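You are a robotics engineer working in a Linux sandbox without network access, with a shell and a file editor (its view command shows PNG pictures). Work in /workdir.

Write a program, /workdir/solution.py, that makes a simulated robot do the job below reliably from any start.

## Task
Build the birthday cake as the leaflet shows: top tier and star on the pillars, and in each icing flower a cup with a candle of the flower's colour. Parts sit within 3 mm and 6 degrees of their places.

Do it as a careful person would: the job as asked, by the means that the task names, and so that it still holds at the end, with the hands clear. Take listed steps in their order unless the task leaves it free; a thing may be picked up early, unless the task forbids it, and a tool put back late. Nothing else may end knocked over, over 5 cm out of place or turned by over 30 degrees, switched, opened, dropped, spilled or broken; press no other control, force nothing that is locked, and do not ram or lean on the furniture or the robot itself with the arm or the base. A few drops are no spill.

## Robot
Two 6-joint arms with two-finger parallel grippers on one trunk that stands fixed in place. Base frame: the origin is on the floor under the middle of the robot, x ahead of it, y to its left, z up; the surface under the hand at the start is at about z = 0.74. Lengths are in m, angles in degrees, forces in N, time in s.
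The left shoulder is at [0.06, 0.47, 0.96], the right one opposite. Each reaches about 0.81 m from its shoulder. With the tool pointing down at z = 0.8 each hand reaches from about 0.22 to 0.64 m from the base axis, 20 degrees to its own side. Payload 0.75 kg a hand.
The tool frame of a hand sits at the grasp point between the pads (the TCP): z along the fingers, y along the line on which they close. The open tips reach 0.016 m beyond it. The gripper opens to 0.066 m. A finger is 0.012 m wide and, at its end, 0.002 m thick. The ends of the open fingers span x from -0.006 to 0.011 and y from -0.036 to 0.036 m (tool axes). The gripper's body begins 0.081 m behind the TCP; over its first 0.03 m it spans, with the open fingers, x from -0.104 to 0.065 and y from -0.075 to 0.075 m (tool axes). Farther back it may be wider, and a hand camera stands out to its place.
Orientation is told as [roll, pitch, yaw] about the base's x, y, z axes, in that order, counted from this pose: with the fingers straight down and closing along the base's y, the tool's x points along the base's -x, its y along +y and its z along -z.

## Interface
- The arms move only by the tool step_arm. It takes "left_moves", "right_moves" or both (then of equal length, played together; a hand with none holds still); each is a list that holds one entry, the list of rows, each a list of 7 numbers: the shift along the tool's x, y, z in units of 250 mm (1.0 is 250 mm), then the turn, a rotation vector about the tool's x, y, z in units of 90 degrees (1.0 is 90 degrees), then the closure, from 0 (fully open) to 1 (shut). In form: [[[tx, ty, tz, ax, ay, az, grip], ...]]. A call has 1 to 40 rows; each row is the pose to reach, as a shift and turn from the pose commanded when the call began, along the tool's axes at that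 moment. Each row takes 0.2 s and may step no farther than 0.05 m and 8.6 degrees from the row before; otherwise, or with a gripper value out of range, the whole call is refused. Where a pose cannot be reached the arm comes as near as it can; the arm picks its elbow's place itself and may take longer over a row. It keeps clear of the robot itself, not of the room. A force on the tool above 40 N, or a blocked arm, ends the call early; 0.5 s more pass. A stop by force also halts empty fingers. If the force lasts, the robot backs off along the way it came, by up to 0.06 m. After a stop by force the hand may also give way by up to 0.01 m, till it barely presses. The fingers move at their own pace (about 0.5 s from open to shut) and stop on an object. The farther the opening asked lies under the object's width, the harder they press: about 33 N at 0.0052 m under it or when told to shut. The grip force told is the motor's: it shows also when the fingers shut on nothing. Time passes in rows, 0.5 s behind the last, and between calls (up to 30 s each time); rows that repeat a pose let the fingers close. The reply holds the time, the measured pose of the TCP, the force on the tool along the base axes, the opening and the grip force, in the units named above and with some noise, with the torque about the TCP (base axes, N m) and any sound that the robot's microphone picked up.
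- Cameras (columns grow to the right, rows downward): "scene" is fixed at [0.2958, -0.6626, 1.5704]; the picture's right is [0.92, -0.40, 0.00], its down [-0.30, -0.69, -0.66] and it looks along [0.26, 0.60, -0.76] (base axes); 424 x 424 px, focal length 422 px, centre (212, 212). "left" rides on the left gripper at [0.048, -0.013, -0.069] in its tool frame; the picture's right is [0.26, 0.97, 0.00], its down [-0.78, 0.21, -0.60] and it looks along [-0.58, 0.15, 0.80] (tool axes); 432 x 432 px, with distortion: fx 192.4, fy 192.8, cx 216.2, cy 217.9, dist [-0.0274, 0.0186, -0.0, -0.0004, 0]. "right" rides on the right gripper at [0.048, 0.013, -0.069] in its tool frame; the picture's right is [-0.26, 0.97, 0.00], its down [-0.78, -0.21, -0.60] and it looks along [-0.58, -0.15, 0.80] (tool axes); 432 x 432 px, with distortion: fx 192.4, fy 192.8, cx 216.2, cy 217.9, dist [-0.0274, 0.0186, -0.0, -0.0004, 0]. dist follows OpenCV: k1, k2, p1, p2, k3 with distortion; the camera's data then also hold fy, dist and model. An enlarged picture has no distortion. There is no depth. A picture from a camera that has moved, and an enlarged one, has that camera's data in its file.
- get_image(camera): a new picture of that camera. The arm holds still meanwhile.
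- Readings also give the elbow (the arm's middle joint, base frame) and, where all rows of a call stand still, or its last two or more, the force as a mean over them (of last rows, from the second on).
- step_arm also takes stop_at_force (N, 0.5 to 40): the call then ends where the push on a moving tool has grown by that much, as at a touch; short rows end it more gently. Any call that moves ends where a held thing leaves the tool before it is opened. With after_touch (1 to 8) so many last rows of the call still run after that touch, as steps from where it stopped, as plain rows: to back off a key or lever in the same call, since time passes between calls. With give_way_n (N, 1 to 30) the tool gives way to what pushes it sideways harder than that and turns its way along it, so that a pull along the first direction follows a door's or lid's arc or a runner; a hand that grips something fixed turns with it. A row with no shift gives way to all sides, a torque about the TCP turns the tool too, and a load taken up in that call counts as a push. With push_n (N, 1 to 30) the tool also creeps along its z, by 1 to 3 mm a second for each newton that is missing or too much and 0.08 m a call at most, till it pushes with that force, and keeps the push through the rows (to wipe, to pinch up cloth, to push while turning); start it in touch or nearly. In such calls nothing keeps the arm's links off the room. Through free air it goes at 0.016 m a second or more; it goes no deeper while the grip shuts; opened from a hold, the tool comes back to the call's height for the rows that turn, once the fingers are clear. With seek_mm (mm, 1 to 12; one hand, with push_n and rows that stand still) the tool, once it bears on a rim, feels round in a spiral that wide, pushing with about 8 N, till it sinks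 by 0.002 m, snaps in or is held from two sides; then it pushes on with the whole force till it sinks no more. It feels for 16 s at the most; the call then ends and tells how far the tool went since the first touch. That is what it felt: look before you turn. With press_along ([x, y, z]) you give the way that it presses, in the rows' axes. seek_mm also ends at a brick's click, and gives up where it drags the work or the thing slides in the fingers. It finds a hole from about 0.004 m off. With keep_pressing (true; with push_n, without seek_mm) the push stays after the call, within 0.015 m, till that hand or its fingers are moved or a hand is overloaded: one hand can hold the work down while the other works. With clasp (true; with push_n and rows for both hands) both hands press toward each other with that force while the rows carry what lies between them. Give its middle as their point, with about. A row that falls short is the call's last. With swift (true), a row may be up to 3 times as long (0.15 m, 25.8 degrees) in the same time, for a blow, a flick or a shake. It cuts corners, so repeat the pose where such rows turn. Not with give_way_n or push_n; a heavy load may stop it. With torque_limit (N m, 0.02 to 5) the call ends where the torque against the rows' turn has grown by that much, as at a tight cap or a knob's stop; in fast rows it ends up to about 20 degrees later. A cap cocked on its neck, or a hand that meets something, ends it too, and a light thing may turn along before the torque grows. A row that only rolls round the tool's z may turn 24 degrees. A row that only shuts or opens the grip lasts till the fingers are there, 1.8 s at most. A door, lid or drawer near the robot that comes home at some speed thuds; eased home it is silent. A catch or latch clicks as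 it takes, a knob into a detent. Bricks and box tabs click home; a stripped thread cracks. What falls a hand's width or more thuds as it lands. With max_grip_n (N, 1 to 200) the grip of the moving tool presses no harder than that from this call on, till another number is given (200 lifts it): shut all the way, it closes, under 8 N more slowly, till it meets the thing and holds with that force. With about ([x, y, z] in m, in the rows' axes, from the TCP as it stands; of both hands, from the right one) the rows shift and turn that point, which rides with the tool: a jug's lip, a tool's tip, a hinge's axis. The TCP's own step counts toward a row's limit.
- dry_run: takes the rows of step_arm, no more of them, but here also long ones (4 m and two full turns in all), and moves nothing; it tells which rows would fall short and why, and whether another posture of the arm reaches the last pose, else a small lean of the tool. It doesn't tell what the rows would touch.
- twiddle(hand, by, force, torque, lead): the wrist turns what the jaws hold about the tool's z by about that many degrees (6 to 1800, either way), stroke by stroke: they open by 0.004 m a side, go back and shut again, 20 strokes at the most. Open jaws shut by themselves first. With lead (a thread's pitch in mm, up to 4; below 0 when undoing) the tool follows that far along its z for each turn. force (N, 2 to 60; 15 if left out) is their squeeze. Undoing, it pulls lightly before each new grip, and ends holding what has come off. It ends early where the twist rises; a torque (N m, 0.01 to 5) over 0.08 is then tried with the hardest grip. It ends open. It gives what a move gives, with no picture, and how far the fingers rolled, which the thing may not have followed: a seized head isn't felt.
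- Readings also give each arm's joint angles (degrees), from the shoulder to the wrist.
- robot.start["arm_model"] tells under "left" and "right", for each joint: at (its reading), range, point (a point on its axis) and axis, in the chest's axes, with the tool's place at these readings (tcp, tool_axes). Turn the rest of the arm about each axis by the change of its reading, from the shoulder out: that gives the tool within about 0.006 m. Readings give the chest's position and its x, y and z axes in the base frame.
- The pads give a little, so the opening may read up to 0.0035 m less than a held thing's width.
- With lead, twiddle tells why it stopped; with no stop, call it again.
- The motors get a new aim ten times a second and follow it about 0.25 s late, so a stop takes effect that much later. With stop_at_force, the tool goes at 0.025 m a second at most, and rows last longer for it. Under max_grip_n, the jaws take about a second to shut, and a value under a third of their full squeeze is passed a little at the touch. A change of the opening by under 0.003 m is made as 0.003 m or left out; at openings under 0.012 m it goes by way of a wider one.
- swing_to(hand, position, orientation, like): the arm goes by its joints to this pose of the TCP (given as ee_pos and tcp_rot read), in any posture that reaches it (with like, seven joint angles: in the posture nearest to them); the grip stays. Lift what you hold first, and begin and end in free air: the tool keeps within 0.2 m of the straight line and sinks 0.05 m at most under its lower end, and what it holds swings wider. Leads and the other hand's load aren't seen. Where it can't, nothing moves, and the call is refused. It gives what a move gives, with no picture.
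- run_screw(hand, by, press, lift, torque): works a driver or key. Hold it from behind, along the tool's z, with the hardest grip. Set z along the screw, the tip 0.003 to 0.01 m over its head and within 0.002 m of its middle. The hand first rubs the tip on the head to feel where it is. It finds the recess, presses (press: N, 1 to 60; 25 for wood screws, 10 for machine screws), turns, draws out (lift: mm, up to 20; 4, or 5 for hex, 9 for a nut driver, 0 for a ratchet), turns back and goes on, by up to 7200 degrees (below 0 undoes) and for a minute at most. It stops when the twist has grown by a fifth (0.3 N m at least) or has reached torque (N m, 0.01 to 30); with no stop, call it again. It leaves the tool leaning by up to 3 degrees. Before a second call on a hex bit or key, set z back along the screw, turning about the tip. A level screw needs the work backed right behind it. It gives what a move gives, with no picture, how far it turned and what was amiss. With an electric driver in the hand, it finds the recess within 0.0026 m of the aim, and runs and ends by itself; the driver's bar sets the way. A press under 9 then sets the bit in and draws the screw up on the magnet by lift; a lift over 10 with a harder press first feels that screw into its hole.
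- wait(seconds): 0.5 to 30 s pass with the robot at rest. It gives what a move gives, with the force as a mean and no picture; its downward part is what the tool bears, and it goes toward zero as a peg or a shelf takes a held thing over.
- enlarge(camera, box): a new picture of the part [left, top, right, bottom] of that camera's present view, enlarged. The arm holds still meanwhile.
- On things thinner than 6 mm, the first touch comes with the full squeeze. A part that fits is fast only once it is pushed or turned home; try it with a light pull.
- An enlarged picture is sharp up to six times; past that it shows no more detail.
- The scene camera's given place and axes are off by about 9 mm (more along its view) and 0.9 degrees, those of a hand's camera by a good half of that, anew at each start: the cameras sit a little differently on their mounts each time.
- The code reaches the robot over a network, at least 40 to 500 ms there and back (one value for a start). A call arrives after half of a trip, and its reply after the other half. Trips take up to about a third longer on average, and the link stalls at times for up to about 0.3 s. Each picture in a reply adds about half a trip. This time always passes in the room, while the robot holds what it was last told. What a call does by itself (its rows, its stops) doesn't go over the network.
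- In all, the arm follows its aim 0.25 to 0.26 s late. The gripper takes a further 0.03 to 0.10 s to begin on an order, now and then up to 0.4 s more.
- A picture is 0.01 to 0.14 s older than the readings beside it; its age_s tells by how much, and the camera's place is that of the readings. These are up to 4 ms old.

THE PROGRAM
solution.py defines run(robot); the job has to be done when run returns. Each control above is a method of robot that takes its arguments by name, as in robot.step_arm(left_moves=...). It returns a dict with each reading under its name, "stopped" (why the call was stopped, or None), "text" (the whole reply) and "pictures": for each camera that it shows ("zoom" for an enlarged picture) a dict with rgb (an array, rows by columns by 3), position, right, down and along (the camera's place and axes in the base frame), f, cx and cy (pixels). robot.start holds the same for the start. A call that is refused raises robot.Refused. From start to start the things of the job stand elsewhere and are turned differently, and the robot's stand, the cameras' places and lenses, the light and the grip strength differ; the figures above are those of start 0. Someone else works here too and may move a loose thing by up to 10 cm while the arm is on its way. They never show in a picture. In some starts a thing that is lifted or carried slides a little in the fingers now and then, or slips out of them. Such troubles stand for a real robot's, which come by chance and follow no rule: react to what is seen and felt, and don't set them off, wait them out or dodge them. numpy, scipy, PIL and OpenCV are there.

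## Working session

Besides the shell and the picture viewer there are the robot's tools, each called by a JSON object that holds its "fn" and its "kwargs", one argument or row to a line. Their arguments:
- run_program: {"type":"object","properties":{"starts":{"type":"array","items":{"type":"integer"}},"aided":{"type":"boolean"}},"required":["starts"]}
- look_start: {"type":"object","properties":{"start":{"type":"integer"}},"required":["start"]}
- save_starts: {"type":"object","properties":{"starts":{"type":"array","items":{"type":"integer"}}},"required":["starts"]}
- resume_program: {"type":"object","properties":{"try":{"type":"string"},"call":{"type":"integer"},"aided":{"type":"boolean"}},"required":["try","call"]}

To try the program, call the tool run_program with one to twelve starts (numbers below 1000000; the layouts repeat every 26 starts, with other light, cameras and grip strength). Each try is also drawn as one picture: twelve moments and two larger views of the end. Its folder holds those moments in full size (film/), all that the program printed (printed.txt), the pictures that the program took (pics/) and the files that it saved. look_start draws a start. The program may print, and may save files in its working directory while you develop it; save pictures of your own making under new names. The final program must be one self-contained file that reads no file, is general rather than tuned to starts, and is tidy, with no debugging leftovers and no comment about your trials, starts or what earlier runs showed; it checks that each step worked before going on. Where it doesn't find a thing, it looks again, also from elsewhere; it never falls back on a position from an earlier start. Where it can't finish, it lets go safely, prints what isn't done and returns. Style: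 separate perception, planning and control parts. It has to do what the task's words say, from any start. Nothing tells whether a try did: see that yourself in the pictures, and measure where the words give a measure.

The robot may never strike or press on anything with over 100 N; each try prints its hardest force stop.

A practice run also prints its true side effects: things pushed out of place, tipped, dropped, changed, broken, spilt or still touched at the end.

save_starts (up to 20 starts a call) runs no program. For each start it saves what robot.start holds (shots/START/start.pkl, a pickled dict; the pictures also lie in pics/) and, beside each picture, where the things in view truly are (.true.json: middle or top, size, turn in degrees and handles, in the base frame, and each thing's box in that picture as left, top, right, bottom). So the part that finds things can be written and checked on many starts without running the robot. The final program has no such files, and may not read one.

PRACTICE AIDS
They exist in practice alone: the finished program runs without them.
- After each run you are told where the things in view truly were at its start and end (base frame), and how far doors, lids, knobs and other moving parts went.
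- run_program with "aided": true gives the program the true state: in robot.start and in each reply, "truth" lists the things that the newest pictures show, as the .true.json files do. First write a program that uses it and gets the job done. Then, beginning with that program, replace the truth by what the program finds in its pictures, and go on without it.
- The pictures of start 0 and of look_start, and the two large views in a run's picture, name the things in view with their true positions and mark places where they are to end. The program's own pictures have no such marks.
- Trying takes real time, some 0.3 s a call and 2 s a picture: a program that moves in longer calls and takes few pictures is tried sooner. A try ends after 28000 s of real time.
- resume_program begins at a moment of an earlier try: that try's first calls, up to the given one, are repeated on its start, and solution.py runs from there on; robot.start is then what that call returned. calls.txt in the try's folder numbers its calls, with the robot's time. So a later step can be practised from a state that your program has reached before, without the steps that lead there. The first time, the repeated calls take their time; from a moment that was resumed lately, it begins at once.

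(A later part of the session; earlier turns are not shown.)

```bash
cd /workdir; cat src/h_*.py
```

```text
# ======================================================================================
# Control: the arms with their soft, sticking joints, and their cameras
# ======================================================================================

class Lost(Trouble):
    """A part is not where it was, in the fingers or on the table."""

    def __init__(self, part, message):
        super().__init__(f"a {part.name} {message}")
        self.part = part


class Arm:
    """What is known of one arm: its readings, what it was last told, and what it holds."""

    def __init__(self, hand, readings):
        self.hand, self.kinematics = hand, Kinematics(hand)
        self.home = np.array([-10 if hand == "left" else 10, -15, 92, 0, 88, 0]) * DEG
        self.q, self.closure, self.squeeze = None, 0.0, 200
        self.load, self.hold = None, None    # a held part, and its pose in the tool frame
        self.grip = None                     # how it is held
        self.camera_offsets = []             # of the camera's told place from the readings
        self.lens = readings["pictures"][hand]
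        self.update(readings)
        self.guess_command()

    def update(self, readings):
        told = Rotation.from_euler("xyz", readings[f"{self.hand}_tcp_rot"], degrees=True).as_matrix()
        tool = make_pose(told, readings[f"{self.hand}_ee_pos"]) @ TOOL_DOWN
        self.q = self.kinematics.read(readings[f"{self.hand}_joint angles"], tool)
        self.opening = readings[f"{self.hand}_opening"]

    def guess_command(self):
        """After a stop the command is not known exactly; the next journey sets it anew."""
        self.command = self.kinematics.nominal(self.q - self.kinematics.friction(self.q).mean(0))
        self.sure, self.band_errors = False, np.zeros((2, 6))

    @property
    def tool(self):
        return self.kinematics.tool(self.q)

    @property
    def eye(self):
        return apply(self.tool, self.kinematics.eye()[:3, 3])

    @property
    def aim(self):
        return self.kinematics.nominal_joints(self.command)

    def postures(self, tools):
        """Joint readings for tool poses, even a little outside the working ranges."""
        q = self.kinematics.nominal_joints(inverse(self.kinematics.base()) @ np.array(tools))
        if np.isnan(q).any():
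            raise Trouble(f"the {self.hand} arm cannot reach so far")
        return q - self.kinematics.errors[:6]

    def band(self, q):
        return [edge + error for edge, error in zip(self.kinematics.friction(q), self.band_errors)]

    def learn_band(self, moved):
        """A joint that has just moved rests at the trailing edge of its friction band."""
        off, (low, high) = self.q - self.aim, self.band(self.q)
        trailing = [(moved > 0.08 * DEG) & (2 * off < low + high), (moved < -0.08 * DEG) & (2 * off > low + high)]
        trust = np.where([off < low, off > high], 0.8, 0.4 * np.array(trailing))
        self.band_errors = np.clip(self.band_errors + trust * (off - [low, high]), -1.5 * DEG, 1.5 * DEG)
        if np.abs(moved).max() > 8 * DEG:
            self.band_errors *= 0.3

    def aims_for(self, postures):
        """Aims that draw the joints through the postures in spite of weight and friction."""
        postures = np.vstack([self.q, postures])
        low, high = self.band(postures)
        shares = [np.clip((self.q - self.aim - low[0]) / (high[0] - low[0]), 0, 1)]
        for step in np.diff(postures, axis=0):
            shares.append(np.clip(shares[-1] - step / (0.1 * DEG), 0, 1))
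        return (postures - low - np.array(shares) * (high - low))[1:]

    def command_for(self, point, goal):
        """The command, shifted but not turned, that brings a point of the tool towards a goal."""
        probes = np.vstack([np.zeros(3), np.eye(3) * MM])
        aims = self.kinematics.nominal_joints(shift(probes) @ self.command)
        places = apply(self.kinematics.tool(self.q + np.vstack([np.zeros(6), np.eye(6) * 1e-4])), point)
        by_shift, by_joint = (aims[1:] - aims[0]).T / MM, (places[1:] - places[0]).T / 1e-4
        off, (low, high), step = self.q - aims[0], self.band(self.q), np.zeros(3)
        for _ in range(30):
            pulled = off - by_shift @ step
            moved = np.clip(pulled, np.minimum(low, off), np.maximum(high, off)) - pulled
            step += 0.6 * (goal - places[0] - by_joint @ moved)
        if not np.isfinite(step).all():
            raise Trouble(f"the {self.hand} arm is at the end of its reach")
        return shift(step) @ self.command

    def true_camera(self, told):
        """The true pose of the camera for the pose that a picture is told with."""
        return self.kinematics.tool(self.joints_at(told)) @ self.kinematics.eye()

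    def joints_at(self, told):
        offset = np.median(self.camera_offsets, axis=0)
        return self.kinematics.nominal_joints(shift(-offset) @ told @ inverse(self.kinematics.mount))


def told_pose(picture):
    axes = np.array([picture["right"], picture["down"], picture["along"]]).T
    return make_pose(Rotation.from_matrix(axes).as_matrix(), picture["position"])


class Rig:
    """Moves the arms and takes their pictures."""

    def __init__(self, robot):
        self.robot = robot
        self.arms = [Arm(hand, robot.start) for hand in HANDS]
        self.moves = 0

    def other(self, arm):
        return self.arms[arm is self.arms[0]]

    def call(self, name, **arguments):
        try:
            reply = getattr(self.robot, name)(**arguments)
        except self.robot.Refused as refusal:
            raise Trouble(f"{name} was refused: {refusal}") from None
        if "left_ee_pos" in reply:
            self.moves += 1
            for arm in self.arms:
                arm.update(reply)
                if arm.load:
                    arm.load.pose = arm.tool @ arm.hold
        return reply

    def play(self, commands, **options):
        """Sends rows of commanded poses, given for one arm or, equally many, for both."""
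        for first in range(0, len(next(iter(commands.values()))), 40):
            moves, before = {}, {arm: arm.q for arm in commands}
            for arm, poses in commands.items():
                poses = np.array(poses[first:first + 40])
                steps = difference(inverse(arm.command) @ poses, np.eye(4)) / np.repeat([0.25, np.pi / 2], 3)
                moves[f"{arm.hand}_moves"] = [np.c_[steps, [arm.closure] * len(steps)].tolist()]
            reply = self.call("step_arm", **moves, **options)
            for arm, poses in commands.items():
                arm.command = poses[first:first + 40][-1]
                arm.learn_band(arm.q - before[arm])
                if reply["stopped"]:
                    arm.guess_command()
            for arm in self.arms:
                if arm.load and not arm.grip.is_met_at(arm.opening, 0.3):
                    part, arm.load = arm.load, None
                    raise Lost(part, "slipped out of the fingers")
            if reply["stopped"]:
                raise Trouble(f"the arm was stopped: {reply['stopped']}")

    def rows(self, arm, postures, pace):
        """Commanded poses that lead through the postures at a pace (metres a row)."""
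        aims = np.vstack([arm.aim, arm.aims_for(postures)])
        aims = np.vstack([np.linspace(a, b, 4, endpoint=False) for a, b in zip(aims, aims[1:])] + [aims[-1]])
        poses = arm.kinematics.nominal(aims)
        steps = difference(poses[1:], poses[:-1])
        effort = np.max([length(steps[:, :3]) / pace, length(steps[:, 3:]) / (8 * DEG),
                         np.abs(np.diff(aims, axis=0)).max(1) / (12 * DEG)], axis=0)
        effort = np.r_[0, np.cumsum(effort + 1e-9)]
        at = np.linspace(0, effort[-1], int(effort[-1]) + 2)[1:]
        return list(arm.kinematics.nominal(np.stack([np.interp(at, effort, a) for a in aims.T], -1)))

    def travel(self, arm, waypoints):
        """Goes through free air, evenly by the joints from each posture to the next."""
        self.resume(arm)
        for goal in waypoints:
            self.play({arm: self.rows(arm, np.linspace(arm.q, goal, 12)[1:], 0.045)})

    def resume(self, arm):
        """Makes the command known again by naming a pose where the arm stands."""
        if not arm.sure:
            aim = arm.q - arm.kinematics.friction(arm.q).mean(0)
            pose = arm.kinematics.nominal(aim)
            angles = Rotation.from_matrix((pose @ TOOL_DOWN)[:3, :3]).as_euler("xyz", degrees=True)
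            self.call("swing_to", hand=arm.hand, position=pose[:3, 3].tolist(), orientation=angles.tolist(),
                      like=np.insert(np.degrees(aim * arm.kinematics.signs), 2, 0).tolist())
            arm.command, arm.sure = pose, True

    def line(self, arm, goal, pace=0.012):
        """Moves the tool straight to a pose."""
        start = arm.tool
        way = difference(goal, start)
        shares = np.linspace(0, 1, int(length(way[:3]) / 0.004) + 3)[1:]
        self.play({arm: self.rows(arm, arm.postures([nudged(start, way * s) for s in shares]), pace)})

    def lift(self, arm, height, pace=0.012):
        self.line(arm, shift(height * Z) @ arm.tool, pace)

    def creep(self, arm, point, goal):
        """One fine step that brings a point of the tool towards a goal; returns where it is then."""
        way = arm.command_for(point, goal)[:3, 3] - arm.command[:3, 3]
        count = int(length(way) / 0.006) + 1
        self.play({arm: [shift(way * (n + 1) / count) @ arm.command for n in range(count)]})
        return apply(arm.tool, point)

    def feed(self, arm, point, goal, stride, ahead=-Z, lag_limit=4 * MM):
        """Feeds a point of the tool ahead to a goal, steering sideways; returns the way that is left.

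        The joints never turn back. A tool that falls behind is bearing on something, and ends it.
        """
        left, lag = (goal - apply(arm.tool, point)) @ ahead, 0.0
        for _ in range(40):
            if left < 0.6 * MM or lag > lag_limit:
                break
            step, before = min(left, np.clip(left / 2, 2 * MM, stride)), left
            here = self.creep(arm, point, goal - (left - step) * ahead)
            left = (goal - here) @ ahead
            lag = max(0.0, lag + step - 1.3 * (before - left))
            LOG('   down', (here - goal) / MM, lag / MM)
        return left

    def approach(self, arm, point, goal, ahead=-Z):
        """Comes up to a tool pose along a direction; returns the way that is left."""
        way = (goal - arm.tool)[:3, 3] @ ahead
        for gone in (0.007, 0.014):
            self.line(arm, shift((gone - way) * ahead) @ goal)
        return self.feed(arm, point, apply(goal, point), 0.01, ahead)

    def centre(self, arm, point, goal, tolerance):
        """Steers a point of the tool over a goal, sinking as little as it can."""
        for _ in range(6):
            here = apply(arm.tool, point)
            if length((here - goal)[:2]) < tolerance or here[2] < goal[2] + 1 * MM:
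                break
            here = self.creep(arm, point, np.r_[goal[:2], here[2] - 0.4 * MM])
            LOG('   centre', (here - goal) / MM)
        return length((apply(arm.tool, point) - goal)[:2])

    def open(self, arm, opening):
        arm.load, arm.closure = None, float(np.clip(1 - opening / FULL_OPENING, 0, 1))
        self.play({arm: [arm.command] * 2})

    def shut(self, arm, squeeze=200):
        options = {"max_grip_n": squeeze} if squeeze != arm.squeeze else {}
        arm.closure, arm.squeeze = 1.0, squeeze
        self.play({arm: [arm.command] * 2}, **options)

    def picture(self, arm, target=None, radius=0.0):
        """A view from an arm's camera: the whole of it, or enlarged round a ball."""
        if target is None:
            picture = self.call("get_image", camera=arm.hand)["pictures"][arm.hand]
        else:
            whole = View(arm.lens, arm.tool @ arm.kinematics.eye())
            pixels = whole.project(target + radius * np.vstack([whole.pose[:3, :2].T, -whole.pose[:3, :2].T]))
            half = np.clip(np.ptp(pixels, axis=0).max() / 2, 36, whole.size.min() / 2)
            middle = np.clip(pixels.mean(0), half, whole.size - half)
            box = np.rint(np.r_[middle - half, middle + half]).astype(int).tolist()
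            picture = self.call("enlarge", camera=arm.hand, box=box)["pictures"]["zoom"]
        told = told_pose(picture)
        arm.camera_offsets.append(told[:3, 3] - (arm.kinematics.nominal(arm.q) @ arm.kinematics.mount)[:3, 3])
        hands = [thing for a in self.arms for thing in arm_things(a, a.q, a.opening)]
        view = View(picture, arm.true_camera(told), (arm.hand, self.moves), hands)
        view.told = told
        return view
```

```bash
cd /workdir; cat src/i_*.py
```

```text
# ======================================================================================
# The job: getting about, and looking for things
# ======================================================================================

class CakeMoved(Trouble):
    """The cake is not where it was."""


class Pilot:
    """Leads the arms through the free room."""

    def __init__(self, rig, world):
        self.rig, self.world = rig, world

    def obstacles(self, arm):
        return self.world.around() + self.world.unseen + arm_things(self.rig.other(arm))

    def go(self, arm, goal):
        """Goes to a posture; the other arm makes way if it has to."""
        if np.abs(goal - arm.q).max() > 1 * DEG:
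            try:
                way = route(arm, goal, self.obstacles(arm))
            except Trouble:
                other = self.rig.other(arm)
                self.rig.travel(other, route(other, other.home, self.obstacles(other)))
                way = route(arm, goal, self.obstacles(arm))
            self.rig.travel(arm, way)

    def go_home(self, arm):
        self.go(arm, arm.home)

    @contextlib.contextmanager
    def keeping_high(self):
        """Keeps the hands above all that may lie on the table unseen."""
        low_things = Thing("low things", LOW_THINGS, np.eye(4))
        for arm in self.rig.arms:
            if room(arm, arm.q, [low_things]) < 0:
                self.go_home(arm)
        self.world.unseen.append(low_things)
        try:
            yield
        finally:
            self.world.unseen.remove(low_things)

    def hover(self, arm, tool, height):
        """Goes to a height over a tool pose, ready for fine work."""
        arm.guess_command()
        self.go(arm, arm.postures(shift(height * Z) @ tool))
        self.rig.resume(arm)

    def face(self, arm, target, distances):
        """Brings the camera to look steeply down at a point."""
        q, eyes = viewpoints(arm, target, distances)
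        cost = travel_time(q, arm.q) + 2 * np.maximum(0, 0.8 - unit(eyes - target)[:, 2])
        for best in first_with_room(arm, q, cost, self.obstacles(arm)):
            return self.go(arm, q[best])
        raise Trouble(f"the {arm.hand} camera cannot be brought to look there")

    def watch(self, arm, points, steepness, other_eyes=(), distances=(0.15, 0.19, 0.24)):
        """Brings the camera to where points show well, and not as they do from other eyes."""
        scenery = self.world.things() + arm_things(self.rig.other(arm))[:3]
        self.go(arm, best_viewpoint(arm, points, distances, steepness, self.obstacles(arm), scenery, other_eyes))

    def nearest_arm(self, point):
        """The arm on the side of a point; the other one is sent out of its way."""
        arm = min(self.rig.arms, key=lambda arm: length(arm.kinematics.shoulder - point))
        self.make_way(arm, point)
        return arm

    def make_way(self, arm, point):
        if length(self.rig.other(arm).tool[:3, 3] - point) < 0.35:
            self.go_home(self.rig.other(arm))


SURVEY_DISTANCES = [(0.26, 0.33), (0.21, 0.26), (0.3, 0.38), (0.18, 0.22), (0.24, 0.3), (0.2, 0.34)]


class Scout:
    """Finds the things on the table, and finds them again."""

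    def __init__(self, pilot):
        self.pilot, self.rig, self.world = pilot, pilot.rig, pilot.world

    def calibrate(self):
        """Finds the cake, and learns the errors of both arms by looking at it from all sides."""
        pilot, cake, (left, right) = self.pilot, self.world.cake, self.rig.arms
        calibration = Calibration(self.rig.arms)
        for arm in self.rig.arms:
            self.rig.open(arm, FULL_OPENING)
            pilot.go_home(arm)
        self.search_cake(right, calibration)
        self.world.unseen.append(Thing("backdrop", BACKDROP, shift(X * cake.pose[0, 3])))
        for arm, wanted in ((right, 9), (left, 10), (right, 1)):
            got = 0
            for _ in range(3):
                for q in varied_viewpoints(arm, cake.pose[:3, 3], pilot.obstacles(arm), wanted - got):
                    pilot.go(arm, q)
                    view = self.rig.picture(arm, cake.pose[:3, 3], 0.11)
                    got += self.take_sighting(arm, calibration, view, cake.pose[:3, 3], 0.06)
                if got >= 0.8 * wanted:
                    break
                self.search_cake(arm, calibration)
            else:
                raise Trouble(f"the {arm.hand} arm could not be calibrated")
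            LOG('calibrated', arm.hand, got, len(calibration.cakes))
            pilot.go_home(arm)
        self.world.cake_home = cake.pose[:3, 3].copy()

    def search_cake(self, arm, calibration):
        for x, y in ((0.42, -0.1), (0.54, -0.08), (0.45, 0.08), (0.45, -0.28), (0.32, 0.0), (0.62, 0.1)):
            target = np.array([x, y, CAKE_TOP])
            self.pilot.face(arm, target, (0.3, 0.36))
            if self.take_sighting(arm, calibration, self.rig.picture(arm), target, 0.25):
                return
        raise Trouble("the cake was not found")

    def take_sighting(self, arm, calibration, view, around, spread):
        cake = self.world.cake
        match, rough = cake_by_colour([view], around, spread)
        guess = sight_cake(view, facing_like(rough, cake.pose)) if match > 0.35 else None
        if guess:
            earlier = sum(sighting[0] is arm for sighting in calibration.sightings)
            allowed = max(0.012, 0.05 - 0.01 * earlier)
            moved = cake.pose is None or length(guess.thing.pose[:3, 3] - cake.pose[:3, 3]) > allowed
            calibration.add(arm, view, guess, moved)
            cake.pose = calibration.solve()
        return guess is not None

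    def overview(self, middle, spread, distances, count):
        """Views from above of a square of the table."""
        middle, views = np.r_[middle[:2], BOARD_TOP], []
        arm = self.pilot.nearest_arm(middle)
        for q in covering_viewpoints(arm, middle, spread, distances, self.pilot.obstacles(arm), count):
            self.pilot.go(arm, q)
            views.append(self.rig.picture(arm))
        LOG('overview', *views)
        return views

    def survey(self, distances, fallen):
        """Looks over the table on both sides of the cake, and examines what may be a missing part."""
        world, views = self.world, []
        for side in (1, -1):
            views += self.overview(world.cake.pose[:3, 3] + 0.32 * side * Y, 0.24, distances, 5)
        if not world.named("board"):
            world.fixtures += find_fixtures(views, world.cake)
            LOG('fixtures', *[f.name for f in world.fixtures[1:]])
        if world.named("leaflet"):
            world.unseen = [thing for thing in world.unseen if thing.name != "backdrop"]
        for step in sorted(world.steps, key=lambda step: -step[0].kind.shape.radius):
            if world.missing(step[0]) > 0:
                self.gather(step[0], views, (0.15, -0.75), (0.9, 0.75), fallen)

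    def gather(self, place, views, low, high, fallen=False):
        """Examines what looks like a missing part for a place, till none is missing."""
        misses = 0
        for vote, point in candidates(views, self.world, place.name, place.colour, low, high, fallen):
            if self.world.missing(place) <= 0 or misses == 4:
                break
            if clearance(self.world.loose, point) > 2 * MM:
                part = self.examine(place.name, point)
                LOG('examined', place, float(vote), point / MM, part and part.colour, part is not None)
                if part:
                    self.world.loose.append(part)
                misses += part is None

    def examine(self, name, point, spread=0.012):
        """The part that close views from several sides show at a point, or None."""
        kind, world, views = KINDS[name], self.world, []
        arm = self.pilot.nearest_arm(point)
        for steepness in (0.8, 0.7, 0.55, 0.7):
            try:
                self.pilot.watch(arm, point[None] + 5 * MM * Z, steepness, [view.eye for view in views[-2:]])
            except Trouble:
                return None
            views.append(self.rig.picture(arm, point, kind.shape.radius + spread))
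            if len(views) > 1:
                guess = fit_part(name, resting_poses(world, kind, point), views[-3:], world.things(), spread)
                part, middle = guess.thing, apply(guess.thing.pose, kind.middle)
                LOG('  fit', guess)
                if guess.score > 0.68 and length((middle - point)[:2]) < 1.5 * spread:
                    LOG('examine', *views, extra=[part])
                    part.colour = colour_of(part, views) if name == "candle" else None
                    return part if clearance(world.loose, part.centre) > 2 * MM else None
                if guess.score < 0.4:
                    break
                point = middle
        LOG('examine', *views, extra=[part])
        return None

    def locate_cake(self, arm):
        """Finds the cake again, with all that sits on it, after it has been moved."""
        world, views = self.world, []
        for distances, spread in (((0.2, 0.25), 0.03), ((0.28, 0.34), 0.14), ((0.28, 0.34), 0.2), ((0.2, 0.25), 0.2)):
            expected = world.cake.pose
            self.pilot.watch(arm, apply(expected, FLOWERS), 0.85, [view.eye for view in views[-1:]], distances)
            views.append(self.rig.picture(arm, expected[:3, 3], 0.09 + spread))
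            match, rough = cake_by_colour(views[-2:], expected[:3, 3], spread)
            if match > 0.3:
                world.move_cake(facing_like(rough, expected))
                for tolerance in (4 * MM, 1.5 * MM):
                    guess = Guess(world.cake, (4, 4, 0.3), (0.05, 0.05, 4), pivot=world.cake.pose[:3, 3])
                    self.refit([guess], views[-1:], tolerance)
                LOG('cake', float(match), guess, difference(world.cake.pose, expected), views[-1])
                if guess.score > 0.5 and guess.seen > 80:
                    return
                world.move_cake(expected)
        raise Trouble("the cake was not found")

    def refit(self, guesses, views, tolerance):
        """Refines guesses; seated parts that are not among them go along with the cake."""
        world, before = self.world, self.world.cake.pose
        refine(guesses, views, world.things() + [arm.load for arm in self.rig.arms if arm.load], tolerance)
        for part in set(world.seated()) - {guess.thing for guess in guesses}:
            part.pose = world.cake.pose @ inverse(before) @ part.pose

    def confirm(self, arm, part):
        """Checks that a loose part is still where it was seen, and corrects its pose."""
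        view = self.rig.picture(arm, part.centre, part.shape.radius + 8 * MM)
        guess = fit_again(part, [view], self.world.around([part]))
        LOG('confirm', guess, difference(guess.thing.pose, part.pose), view)
        if guess.seen > 20 and guess.score < 0.55:
            raise Lost(part, "is no longer where it was")
        part.pose = guess.thing.pose

    def measure(self, part, place, guess_for):
        """Measures with both cameras a part and the place for it; guess_for sets up the part's guess."""
        world = self.world
        middle = (part.centre + world.seat(place)[:3, 3]) / 2
        views = [self.rig.picture(arm, middle, max(0.055, part.shape.radius + 0.015)) for arm in self.rig.arms]
        guess = guess_for(views)
        bases = [Guess(world.cake, (1, 1, 0.3), (0.05, 0.05, 0.5), pivot=world.cake.pose[:3, 3])]
        if place.support:
            bases.append(Guess(place.support.part, (1, 1, 0.5), 0.5))
        self.refit([guess] + bases, views, 1.2 * MM)
        LOG('measure', *[x for g in [guess] + bases for x in (g, g.departure())], *views)
        if sum(base.seen for base in bases) > 40 and all(base.score < 0.35 for base in bases):
            raise CakeMoved("the cake is no longer where it was")
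        return guess

    def measure_held(self, arm, place):
        part = arm.load

        def guess_for(views):
            part.pose = fit_held(part, arm.tool, views, self.world.things()).thing.pose
            return Guess(part, (2, 0.7, 2), (1.5, 4, 1.5), arm.tool[:3, :3], apply(arm.tool, PADS))

        guess = self.measure(part, place, guess_for)
        LOG('slid', difference(part.pose, arm.tool @ arm.hold))
        if guess.score < 0.4:
            raise Trouble(f"the {part.name} does not show well in the fingers")
        arm.hold = inverse(arm.tool) @ part.pose

    def measure_offered(self, giver, taker):
        """Measures a part in one hand, and then its place as the other hand's camera has it."""
        part = giver.load
        views = [self.rig.picture(arm, part.centre, part.shape.radius + 0.015) for arm in (giver, taker)]
        held = fit_held(part, giver.tool, views, [], (0.05 * DEG, 1 * DEG))
        seen = best_fit([Guess(Part(part.name, held.thing.pose), 2, 1)], views[1:], [], tolerance=2.5 * MM)
        LOG('offered', held, difference(held.thing.pose, part.pose), seen, seen.departure(), *views)
        if seen.score < 0.4:
            raise Trouble(f"the {part.name} does not show well in the fingers")
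        part.pose, giver.hold = seen.thing.pose, inverse(giver.tool) @ seen.thing.pose

    def check_seat(self, place):
        """Sees that a place's part sits as it should; if not, it counts as loose or lost."""
        part, expected = place.part, place.part.pose
        for look in range(3):
            part.pose = expected
            if look:
                self.surround(apply(expected, part.kind.middle))
            guess = self.measure(part, place, lambda views: Guess(part, 2, 3))
            if guess.score > 0.45 and self.world.is_seated(place):
                return
        place.part = None
        if guess.score < 0.6:
            raise Lost(part, "is not seen in its place")
        self.world.loose.append(part)
        raise Trouble(f"the {place} does not sit right")

    def surround(self, point):
        """Brings both cameras to look at a point from new sides."""
        eyes = [arm.eye for arm in self.rig.arms]
        for arm in self.rig.arms:
            self.pilot.watch(arm, point[None], 0.6, eyes[-2:])
            eyes.append(arm.eye)

    def inspect(self):
        """Looks over the finished cake, and sees that the star and the candles are still in place."""
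        world, views = self.world, []
        for _ in range(2):
            self.surround(world.cake.pose[:3, 3] + 0.06 * Z)
            views += [self.rig.picture(arm, world.cake.pose[:3, 3] + 0.05 * Z, 0.1) for arm in self.rig.arms]
        self.refit([Guess(world.cake, (2, 2, 0.3), (0.05, 0.05, 2), pivot=world.cake.pose[:3, 3])], views, 2 * MM)
        for place in world.places:
            guess = Guess(Part(place.name, place.part.pose), 2, 3)
            refine([guess], views, world.around([place.part]), 2 * MM)
            LOG('inspect', place, guess, difference(guess.thing.pose, world.seat(place))[:3] / MM, float(lean_of(guess.thing.pose) / DEG))
            if place.name in ("star", "candle") and guess.score < 0.4:
                self.check_seat(place)
        LOG('inspected', *views)

    def search(self, part):
        """Looks for a part that was lost: where it was last, round about, and all over the table."""
        world, point = self.world, apply(part.pose, part.kind.middle)
        place = next(place for place in world.places if (place.name, place.colour) == (part.name, part.colour))
        if point[2] < BOARD_TOP + 0.04 and (found := self.examine(part.name, point)):
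            world.loose.append(found)
        for spread, distances in ((0.13, (0.18, 0.22)), (0.25, (0.24, 0.3))):
            if world.missing(place) > 0:
                views = self.overview(point, spread, distances, 4)
                self.gather(place, views, point[:2] - 1.3 * spread, point[:2] + 1.3 * spread, True)
```

```bash
cd /workdir; cat src/j_*.py src/k_*.py
```

```text
# ======================================================================================
# The job: handling the parts and the cake
# ======================================================================================

class Handler:
    """Takes the parts, puts them in or lays them down, and pushes the cake."""

    def __init__(self, scout):
        self.scout, self.pilot, self.rig, self.world = scout, scout.pilot, scout.rig, scout.world

    def take(self, transfer):
        """Takes a loose part, and lifts it."""
        rig, arm, part, grip = self.rig, transfer.arm, transfer.part, transfer.grip
        self.pilot.make_way(arm, part.centre)
        rig.open(arm, grip.opening)
        self.pilot.hover(arm, on_its_rest(part) @ transfer.grasp, part.kind.rise)
        self.scout.confirm(arm, part)
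        if not self.seize(transfer, -Z):
            self.world.failures.append(part.pose @ transfer.grasp)
            self.let_go(arm, grip.opening, part.kind.rise)
            raise Lost(part, "could not be taken")
        self.world.loose.remove(part)
        rig.lift(arm, part.kind.rise, 0.008)

    def seize(self, transfer, ahead):
        """Brings the open fingers round a part and shuts them; returns whether they hold it."""
        arm, part, goal = transfer.arm, transfer.part, transfer.part.pose @ transfer.grasp
        if self.rig.approach(arm, PADS, goal, ahead) > 4 * MM:
            LOG('blocked', part.name, difference(arm.tool, goal))
            return False
        self.rig.shut(arm, part.kind.squeeze)
        LOG('gripped', part.name, difference(arm.tool, goal), arm.opening)
        if transfer.grip.is_met_at(arm.opening):
            within_pads = difference(inverse(arm.tool) @ goal, np.eye(4)) * [1, 0, 1, 0, 1, 0]
            arm.load, arm.grip, arm.hold = part, transfer.grip, twist(within_pads) @ inverse(transfer.grasp)
        return arm.load is part

    def hand_over(self, giving, places):
        """Passes the held part to the other hand, in the air."""
        rig, giver, part = self.rig, giving.arm, giving.part
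        taking = self.meet(giving, places)
        taker = taking.arm
        rig.open(taker, taking.grip.opening)
        taken = self.seize(taking, (part.pose @ taking.grasp)[:3, 2])
        leaving = giver if taken else taker
        rig.open(leaving, (giving if taken else taking).grip.opening)
        rig.line(leaving, leaving.tool @ STAND_OFF)
        self.pilot.go_home(leaving)
        if not taken:
            raise Trouble(f"the {part.name} could not be handed over")

    def meet(self, giving, places):
        """Brings the empty hand before the part in the other one; returns how it is to take it."""
        giver, part, taking, taker = giving.arm, giving.part, giving.sequel, giving.sequel.arm
        self.pilot.go_home(taker)
        self.rig.open(taker, taking.grip.opening)
        self.pilot.hover(giver, giving.goal @ inverse(giver.hold), 0.0)
        for _ in range(3):
            self.pilot.hover(taker, part.pose @ taking.grasp @ STAND_OFF, 0.0)
            self.scout.measure_offered(giver, taker)
            taking = easiest(self.rig.arms, self.world, lambda planner: planner.receiving(giver, taker, places))
            change = difference(part.pose @ taking.grasp @ STAND_OFF, taker.tool)
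            LOG('meet', change, float(taking.cost))
            if length(change[:3]) < 12 * MM and length(change[3:]) < 12 * DEG:
                return taking
        raise Trouble(f"the hands could not be brought together at the {part.name}")

    def let_go(self, arm, opening, rise):
        self.rig.open(arm, opening)
        self.rig.lift(arm, rise)

    def lay(self, transfer):
        """Lays the held part down, and sees where it has come to rest."""
        arm, part = transfer.arm, transfer.part
        tool = shift(1 * MM * Z) @ transfer.goal @ inverse(arm.hold)
        self.pilot.make_way(arm, tool[:3, 3])
        self.pilot.hover(arm, tool, part.kind.rise)
        self.rig.approach(arm, PADS, tool)
        LOG('laid', difference(arm.tool, tool))
        part.pose = shift((transfer.goal - part.pose)[2, 3] * Z) @ part.pose
        part.was_laid, arm.load = True, None
        self.world.loose.append(part)
        self.let_go(arm, arm.grip.opening, part.kind.rise)
        self.scout.confirm(arm, part)

    def put(self, transfer):
        """Puts the held part in its place, and sees that it sits."""
        arm, part, place = transfer.arm, transfer.part, transfer.place
        turned = self.align(transfer)
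        if not self.insert(arm, place, turned):
            self.rig.line(arm, shift(part.kind.rise * Z) @ self.world.seat(place) @ turned @ inverse(arm.hold))
            raise Trouble(f"the {place} did not go in")
        part.pose, place.part = self.world.seat(place) @ turned, part
        self.let_go(arm, arm.grip.opening, part.kind.rise)
        self.scout.check_seat(place)

    def align(self, transfer):
        """Brings the held part over its place, seen by both cameras; returns its turn in the place."""
        arm, part, place, rise = transfer.arm, transfer.part, transfer.place, transfer.part.kind.rise
        for _ in range(3):
            turned = turn(Z, yaw_of(transfer.goal) - yaw_of(self.world.cake.pose))
            self.pilot.hover(arm, transfer.goal @ inverse(arm.hold), rise)
            seat = transfer.goal[:3, 3]
            shown = [part.centre + 0.3 * part.shape.radius * Z] if part.name in ("plate", "tier") else [
                seat + (part.kind.depth + part.shape.corners[:, 2].min()) * Z + height * Z for height in (0.005, 0.015, 0.03)]
            self.pilot.watch(self.rig.other(arm), np.array(shown), 0.5, [arm.eye], (0.17, 0.21, 0.26, 0.32))
            self.scout.measure_held(arm, place)
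            planned = self.world.seat(place) @ turned
            transfer = easiest(self.rig.arms, self.world, lambda planner: planner.onward(arm, [place], planned))
            change = difference(shift(rise * Z) @ transfer.goal, part.pose)
            if length(change[:3]) < 10 * MM and length(change[3:]) < 8 * DEG:
                return turn(Z, yaw_of(transfer.goal) - yaw_of(self.world.cake.pose))
        raise Trouble(f"the {part.name} could not be brought over its place")

    def insert(self, arm, place, turned):
        """Feeds the held part down into its place; returns whether it went in."""
        rig, part, depth = self.rig, arm.load, place.kind.depth

        def over_seat(height):
            return shift(height * Z) @ self.world.seat(place) @ turned

        for gap in (0.013, 0.009):
            rig.line(arm, over_seat(depth + gap) @ inverse(arm.hold))
        self.scout.measure_held(arm, place)
        LOG('aligned', difference(part.pose, over_seat(depth + gap)))
        if lean_of(part.pose) > 4 * DEG:
            return False
        tip = part.shape.corners[:, 2].min() * Z
        point = apply(arm.hold, tip)
        rig.feed(arm, point, apply(over_seat(depth + 4 * MM), tip), 0.003)
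        if rig.centre(arm, point, apply(over_seat(depth), tip), 0.5 * MM) > 1.2 * MM:
            return False
        left = rig.feed(arm, point, apply(over_seat(-1 * MM), tip), 0.004) - 1 * MM
        LOG('in', left / MM, difference(part.pose, over_seat(0)))
        return left < 0.45 * depth

    def push(self, push):
        """Slides the cake by its foil, and sees where it has got to."""
        rig, arm, ahead, cake = self.rig, push.arm, unit(push.way), self.world.cake
        back = shift(-PUSH_GAP * ahead)
        self.pilot.go_home(rig.other(arm))
        rig.shut(arm)
        self.pilot.hover(arm, back @ push.tool, PUSH_RISE)
        if rig.approach(arm, FINGERTIP, back @ push.tool) < 3 * MM:
            left = rig.feed(arm, FINGERTIP, apply(push.tool, FINGERTIP) + push.way, 0.01, ahead, 0.02)
            self.world.move_cake(shift(ahead * max(0.0, length(push.way) - left - 2 * MM)) @ cake.pose)
            rig.line(arm, back @ arm.tool)
        rig.lift(arm, PUSH_RISE)
        rig.open(arm, FULL_OPENING)
        self.scout.locate_cake(arm)


class Job:
    """Builds the cake move by move, and gets over setbacks."""

    STEPS, SETBACKS = 160, 45

    def __init__(self, robot):
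        self.rig, self.world = Rig(robot), World()
        self.pilot = Pilot(self.rig, self.world)
        self.scout = Scout(self.pilot)
        self.handler = Handler(self.scout)
        self.setbacks, self.tries_with_load, self.surveys = 0, 0, 0
        self.cake_in_doubt, self.inspected = False, False

    def build(self):
        for _ in range(self.STEPS):
            try:
                if self.setbacks > self.SETBACKS or not self.advance():
                    return
            except Trouble as trouble:
                self.note(trouble)

    def note(self, trouble):
        print(f"Setback: {trouble}.")
        LOG('SETBACK', str(trouble))
        self.setbacks += 1
        self.cake_in_doubt |= isinstance(trouble, CakeMoved)
        if isinstance(trouble, Lost):
            self.world.loose = [part for part in self.world.loose if part is not trouble.part]
            self.world.lost.append(trouble.part)

    def advance(self):
        """Does the next thing that is due; returns False if there is none."""
        world, places = self.world, self.world.open_places()
        holder = next((arm for arm in self.rig.arms if arm.load), None)
        if world.cake_home is None:
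            with self.pilot.keeping_high():
                self.scout.calibrate()
        elif self.cake_in_doubt:
            self.follow_cake(holder)
        elif holder:
            self.carry_out(self.way_on(holder, places))
        elif world.lost:
            with self.pilot.keeping_high():
                self.scout.search(world.lost.pop())
        elif places and not world.parts_for(places[0]):
            if self.surveys == len(SURVEY_DISTANCES):
                return False
            self.surveys += 1
            with self.pilot.keeping_high():
                self.scout.survey(SURVEY_DISTANCES[self.surveys - 1], fallen=self.surveys > 1)
            CHECKPOINT('surveyed')
        elif places:
            self.carry_out(self.plan(lambda planner: planner.next_move(places)))
        elif length(world.cake.pose[:3, 3] - world.cake_home) > 0.02:
            self.carry_out(self.plan(lambda planner: planner.push(world.cake_home, 0.09)))
        elif not self.inspected:
            self.scout.inspect()
            self.inspected = True
        else:
            return False
        return True

    def plan(self, question):
        return easiest(self.rig.arms, self.world, question)

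    def way_on(self, arm, places):
        """What to do with a part that is in a hand: put it in, pass it to the other hand, or lay it down."""
        places = [place for place in places if (place.name, place.colour) == (arm.load.name, arm.load.colour)]
        self.tries_with_load += 1
        if self.tries_with_load < 4:
            with contextlib.suppress(Trouble):
                return self.plan(lambda planner: planner.onward(arm, places) or planner.handover(places, arm.load))
        return self.plan(lambda planner: planner.setting_down(arm))

    def carry_out(self, move):
        CHECKPOINT('move')
        if isinstance(move, Push):
            LOG('PUSH', move.arm.hand, move.way / MM)
            return self.handler.push(move)
        LOG('TRANSFER', move.arm.hand, move.part.name, move.part.centre / MM, move.place or ('HAND' if move.sequel else 'LAY'), move.goal[:3, 3] / MM, float(move.cost), (move.part.kind.grips + move.part.kind.other_grips).index(move.grip))
        if not move.arm.load:
            self.tries_with_load = 0 if move.sequel else 1
            self.handler.take(move)
        if move.place:
            self.handler.put(move)
        elif move.sequel:
            self.handler.hand_over(move, self.world.open_places())
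        else:
            self.handler.lay(move)

    def follow_cake(self, holder):
        """Finds a cake that someone else has moved; it may stay where they put it."""
        world, before = self.world, self.world.cake.pose[:3, 3].copy()
        self.cake_in_doubt = False
        if holder:
            self.pilot.go_home(holder)
        self.scout.locate_cake(self.rig.other(holder) if holder else self.pilot.nearest_arm(before))
        if length(world.cake.pose[:3, 3] - before) > 0.02:
            world.cake_home = world.cake.pose[:3, 3].copy()

    def finish(self):
        """Lays down what is still held, takes the hands clear, and tells what is not done."""
        for arm in self.rig.arms:
            with contextlib.suppress(Trouble):
                if arm.load:
                    self.handler.lay(self.plan(lambda planner: planner.setting_down(arm)))
            with contextlib.suppress(Trouble):
                self.pilot.go_home(arm)
        undone = [str(place) for place in self.world.places if not place.part]
        print(f"Not done: {', '.join(undone)}." if undone else "The cake is built.")


def run(robot):
    job = Job(robot)
    job.build()
    job.finish()
```

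```bash
cd /workdir/dev; ls; cat lib.py ed.py sb.sh lg.sh show.py t35.py t24.py; ls ../runs | tail -12
```

```text
build.sh
caketop.npy
cal1.py
cal2.py
cal3.py
cal4.py
common.py
e1.py
e2.py
e3.py
e4.py
e5.py
e6.py
e7.py
ed.py
feas.py
fr.py
gripview.py
kin.py
lg.py
lg.sh
lib.py
obs5.pkl
old_h_job.py
old_i_handling.py
partview.py
prof.py
sb.sh
shim.py
show.py
sight6.pkl
sim.py
src_v1
src_v2
src_v3
t1.py
t10.py
t11.py
t12.py
t13.py
t14.py
t15.py
t16.py
t17.py
t18.py
t19.py
t2.py
t20.py
t21.py
t22.py
t23.py
t24.py
t25.py
t26.py
t27.py
t28.py
t29.py
t3.py
t30.py
t31.py
t32.py
t33.py
t34.py
t35.py
t4.py
t5.py
t6.py
t7.py
t8.py
t9.py
truth.py
worlds
x1.py
x2.py
x3.py
x4.py
x5.py
x6.py
x7.py
x8.py
x9.py
import glob,sys,types,numpy as np,cv2,pickle,time
np.set_printoptions(precision=4,suppress=True,linewidth=200)
def source(): return ''.join(open(f).read() for f in sorted(glob.glob('/workdir/src/[a-z]_*.py')))
S=types.ModuleType('sol'); sys.modules['sol']=S
open('/tmp/sol_src.py','w').write(source())
exec(compile(source(),'/tmp/sol_src.py','exec'),S.__dict__)
globals().update({k:v for k,v in S.__dict__.items() if not k.startswith('__')})
from lg import load,picof,sheet,plot,rundir
def campose(p): return make_pose(Rotation.from_matrix(np.array([p['right'],p['down'],p['along']]).T).as_matrix(),p['position'])
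def overlay(view,things,scenery=(),k=2,col=(0,255,0)):
    im=cv2.resize(view.rgb,None,fx=k,fy=k,interpolation=cv2.INTER_CUBIC)
    for t in things:
        for u in visible_edges(t,view,scenery)[1]: cv2.circle(im,tuple(np.rint(((u+.5)*k-.5)*16).astype(int).tolist()),14,col,-1,cv2.LINE_AA,4)
    return im
exec(compile(open('/workdir/dev/shim.py').read(),'shim','exec'),S.__dict__); loads=S.loads; dumps=S.dumps
def rdir(n,s=None): return sorted(glob.glob(f'/workdir/runs/{n:03d}_start{"*" if s is None else s}'))[-1]
def rec(d): r=pickle.load(open(d+'/rec.pkl','rb')); r['dir']=d; return r
import functools,os
@functools.lru_cache(None)
def _files(d): return sorted((f for f in glob.glob(d+'/pics/*.png') if not os.path.basename(f).startswith('000_')),key=lambda f:int(os.path.basename(f).split('_')[0]))
def png(d,n,cam=None): return np.ascontiguousarray(cv2.imread(_files(d)[n-1] if n else f'{d}/pics/000_{cam}.png')[...,::-1])
def marks(r,tag): return [loads(b) for n,t,b in r['marks'] if t==tag]
def revive(v,d,n):
    if hasattr(v,'middle'):
        p=dict(rgb=png(d,n),f=v.focal[0],fy=v.focal[1],cx=v.middle[0]+.5,cy=v.middle[1]+.5,dist=v.distortion if v.distortion.any() else None)
        return View(p,v.pose,v.station,v.occluders)
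def alltruth(r):
    out=[]
    for l in [r['start']]+[l.get('reply',{}) for l in r['log']]:
        for t in l.get('truth',[]) or []:
            if not any(o['name']==t['name'] and np.linalg.norm(np.subtract(o['centre'],t['centre']))<.004 for o in out): out.append(t)
    return out
def truthframe(job,T):
    c=[t for t in T if 'iced' in t['name']][0]; P=job.world.cake.pose; yaw=yaw_of(P)+wrap(c['yaw']*DEG-yaw_of(P),np.pi)
    return P@inverse(planar(*c['centre'][:2],CAKE_TOP,yaw))
def surveys():
    for d in [rdir(11)]+sorted(glob.glob('/workdir/runs/012_*')):
        r=rec(d); job=marks(r,'calibrated')[0]; M=marks(r,'survey')
        yield r,job,[revive(v,d,n-1) for v,z,n in M],[revive(z,d,n) for v,z,n in M]
def unslim(v,d):
    v.rgb=png(d,v.n); v.smooth=cv2.GaussianBlur(v.rgb.astype(np.float32),(0,0),0.9); return v
def bright(im,g=.7): return ((im/255.)**g*255).astype(np.uint8)
def worlds():
    out={}
    for d in sorted(glob.glob('/workdir/runs/0*')):
        if int(os.path.basename(d)[:3])>=17 and os.path.exists(d+'/rec.pkl'):
            f=f'/workdir/dev/worlds/{int(d.split("start")[1])%26}.pkl'
            if not os.path.exists(f):
                M=[b for n,t,b in rec(d)['marks'] if t=='surveyed']
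                if M and len(loads(M[0]).world.loose)==19: open(f,'wb').write(M[0])
    return sorted(int(os.path.basename(f)[:-4]) for f in glob.glob('/workdir/dev/worlds/*.pkl'))
def world(k):
    job=loads(open(f'/workdir/dev/worlds/{k}.pkl','rb').read()); W=job.world; N=World(); W.steps,W.places=N.steps,N.places; W.cake_home=W.cake.pose[:3,3].copy(); W.unseen=[]; W.failures=[]; W.fixtures=N.fixtures+[f for f in W.fixtures if f.name not in('stand','shoulders')]; W.lost=[]
    for a in job.rig.arms: a.grip=None
    for p in W.loose: p.was_laid=False
    return job
def topview(W,arms=(),size=520,lo=(.12,-.2),span=.8):
    im=np.full((size,size,3),235,np.uint8); k=size/span
    for t in sorted(W.things()+[t for a in arms for t in arm_things(a)[:3]],key=lambda t:t.centre[2]-(t.name in('board',))):
        if t.name in('shoulders','stand'): continue
        col=dict(board=(240,190,200),cake=(170,220,200),leaflet=(200,200,200),stand=(90,90,90),cup=(0,0,0) if t.pose[2,2]<.5 and t.pose[2,2]>-.5 else (200,0,0) if t.pose[2,2]<0 else (0,150,0),palm=(120,120,160)).get(t.name,(60,60,200))
        P=apply(t.pose,t.shape.corners)[:,:2]; px=np.c_[size-(P[:,1]-lo[1])*k,size-(P[:,0]-lo[0])*k]
        cv2.fillConvexPoly(im,cv2.convexHull((px*16).astype(np.int32)),col,cv2.LINE_AA,4)
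    return im
def sub(f,a,b,n=1):
    f=f if '/' in f else [g for g in __import__('glob').glob('/workdir/src/*.py') if g.split('/')[-1].startswith(f+'_')][0]
    s=open(f).read(); assert s.count(a)>=1,(f,a[:60],s.count(a)); assert n==0 or s.count(a)==n,(f,a[:60],s.count(a)); open(f,'w').write(s.replace(a,b))
def between(f,a,z,b):
    f=[g for g in __import__('glob').glob('/workdir/src/*.py') if g.split('/')[-1].startswith(f+'_')][0]
    s=open(f).read(); assert s.count(a)==1,(a,s.count(a)); i=s.index(a); j=s.index(z,i+len(a)) if z else len(s); open(f,'w').write(s[:i]+b+s[j:])
#!/bin/bash
# setbacks of a run batch, grouped
for d in /workdir/runs/$1_start${2:-*}; do echo "== ${d##*start}: $(grep -a SETBACK $d/full.txt | sed 's/.*[^0-9]\([0-9]*\) SETBACK/\1/; s/ SETBACK//; s/\(.\{70\}\).*/\1/' | awk '{n=$1; $1=""; if($0==p){c++} else {if(p!="")printf "%s%s%s;", f,p,(c>1?" x"c:""); p=$0;f=n;c=1}} END{printf "%s%s%s", f,p,(c>1?" x"c:"")}')"; done
#!/bin/bash
# lg.sh RUN START FIRST LAST [d]  : log lines between two calls; with d also the feed steps
python3 - "$@" <<'P'
import sys,re
run,start,a,b=sys.argv[1],sys.argv[2],int(sys.argv[3]),int(sys.argv[4])
for l in open(f'/workdir/runs/{int(run):03d}_start{start}/full.txt'):
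    if l.startswith(('Setback','   !')): continue
    s=re.sub(r'(d: [^;]*; [0-9.e-]* |c: [^;]*; )','',l) if len(sys.argv)<6 else l
    m=re.search(r'(\d+) [a-zA-Z]',re.sub(r'^(@\d+ |[a-z]: [^;]*; ([0-9.e-]* (?=\d+ |[a-z]:))?|f: \[[^]]*\] )*','',l))
    if m and a<=int(m[1])<=b: print(re.sub(r'-0\.0\b','0',s).replace('0.0 ','0 ').replace('0.0;','0;')[:420].rstrip())
P
from lib import *
# show.py run [start] first count [cols size]
a=sys.argv[1].split(':'); d=rdir(int(a[0]),a[1] if len(a)>1 else None); r=rec(d); M=[(n,loads(b)) for n,t,b in r['marks'] if t=='view']
sel=[i for s in sys.argv[2].split(',') for i in (range(*map(int,s.split('-'))) if '-' in s else [int(s)])] if sys.argv[2][0]!='c' else [i for i,(n,_) in enumerate(M) if int(sys.argv[2][1:].split('-')[0])<=n<=int(sys.argv[2].split('-')[-1].lstrip('c'))]
ims=[];lab=[]
F=_f=sorted(glob.glob(d+'/pics/*.png'))
for i in sel:
    if i>=len(M): break
    n,(tag,v,things)=M[i]; unslim(v,d); v.rgb=bright(v.rgb,.8)
    ims.append(overlay(v,[t for t in things if t.name in KINDS or t.name=='cake'],things)); lab.append(f'{i} call {n} {tag}')
sheet(ims,'/workdir/pics/o.png',int(sys.argv[3]) if len(sys.argv)>3 else 3,int(sys.argv[4]) if len(sys.argv)>4 else 500,lab)
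from lib import *
def state(run,start,call):
    d=rdir(run,start); r=rec(d); n0,_,blob=[m for m in r['marks'] if m[1]=='move' and m[0]<=call][-1]; job=loads(blob)
    rep=[l['reply'] for l in r['log'][:call] if 'left_ee_pos' in l.get('reply',{})][-1]
    for a in job.rig.arms: a.update(rep)
    return job,r,rep
if __name__=='__main__':
  for s,c in ((41,828),(41,913),(41,932),(41,950),(42,943),(42,963),(43,1072),(44,1100),(44,1119),(54,367)):
    job,r,rep=state(30,s,c); a=job.rig.arms[0]; T=a.tool; W=job.world
    part=min(W.loose,key=lambda p:length(p.centre-T[:3,3])); loc=inverse(T)@part.pose
    pts=np.vstack([apply(t.pose,t.shape.corners) for t in hand_things(T,a.opening)]); near=sorted((clearance([t],pts,.1).min(),t.name) for t in W.around([part]))[:2]
    print(s,c,'tilt',round(np.degrees(np.arccos(-T[2,2]))),'xup',round(T[2,0],2),'top in tool',apply(loc,.06*Z)*1000,'open',a.opening,[(round(x*1000),n) for x,n in near],rep['left_force'])
from lib import *
import sys
d=rdir(int(sys.argv[1]),sys.argv[5] if len(sys.argv)>5 else None); r=rec(d); hand=sys.argv[2]; a,b=int(sys.argv[3]),int(sys.argv[4])
n0,_,blob=[m for m in r['marks'] if m[1]=='move' and m[0]<=a][-1]; job=loads(blob); arm=job.rig.arms[hand=='right']
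np.set_printoptions(precision=2,suppress=True,linewidth=200)
for n in range(n0,b):
    l=r['log'][n]
    if l['name']!='step_arm' : 
        if l['name']=='swing_to': print(n+1,'swing')
        continue
    mv=l['args'].get(hand+'_moves')
    if not mv: continue
    row=np.array(mv[0][-1][:6])*np.repeat([.25,np.pi/2],3); before=arm.q; arm.command=arm.command@twist(row); arm.update(l['reply'])
    lo,hi=arm.band(arm.q); l0,h0=arm.kinematics.friction(arm.q)
    if n>=a: print(n+1,len(mv[0]),'moved',(arm.q-before)/DEG,'off',(arm.q-arm.aim)/DEG,'band123',lo[:3]/DEG,hi[:3]/DEG,'F',l['reply'][hand+'_force'])
    arm.learn_band(arm.q-before)
print('q',arm.q/DEG,'nominal band',l0/DEG,h0/DEG)
026_start55
027_start31
028_start31
029_start31
030_start41
030_start42
030_start43
030_start44
030_start45
030_start53
030_start54
030_start57
```

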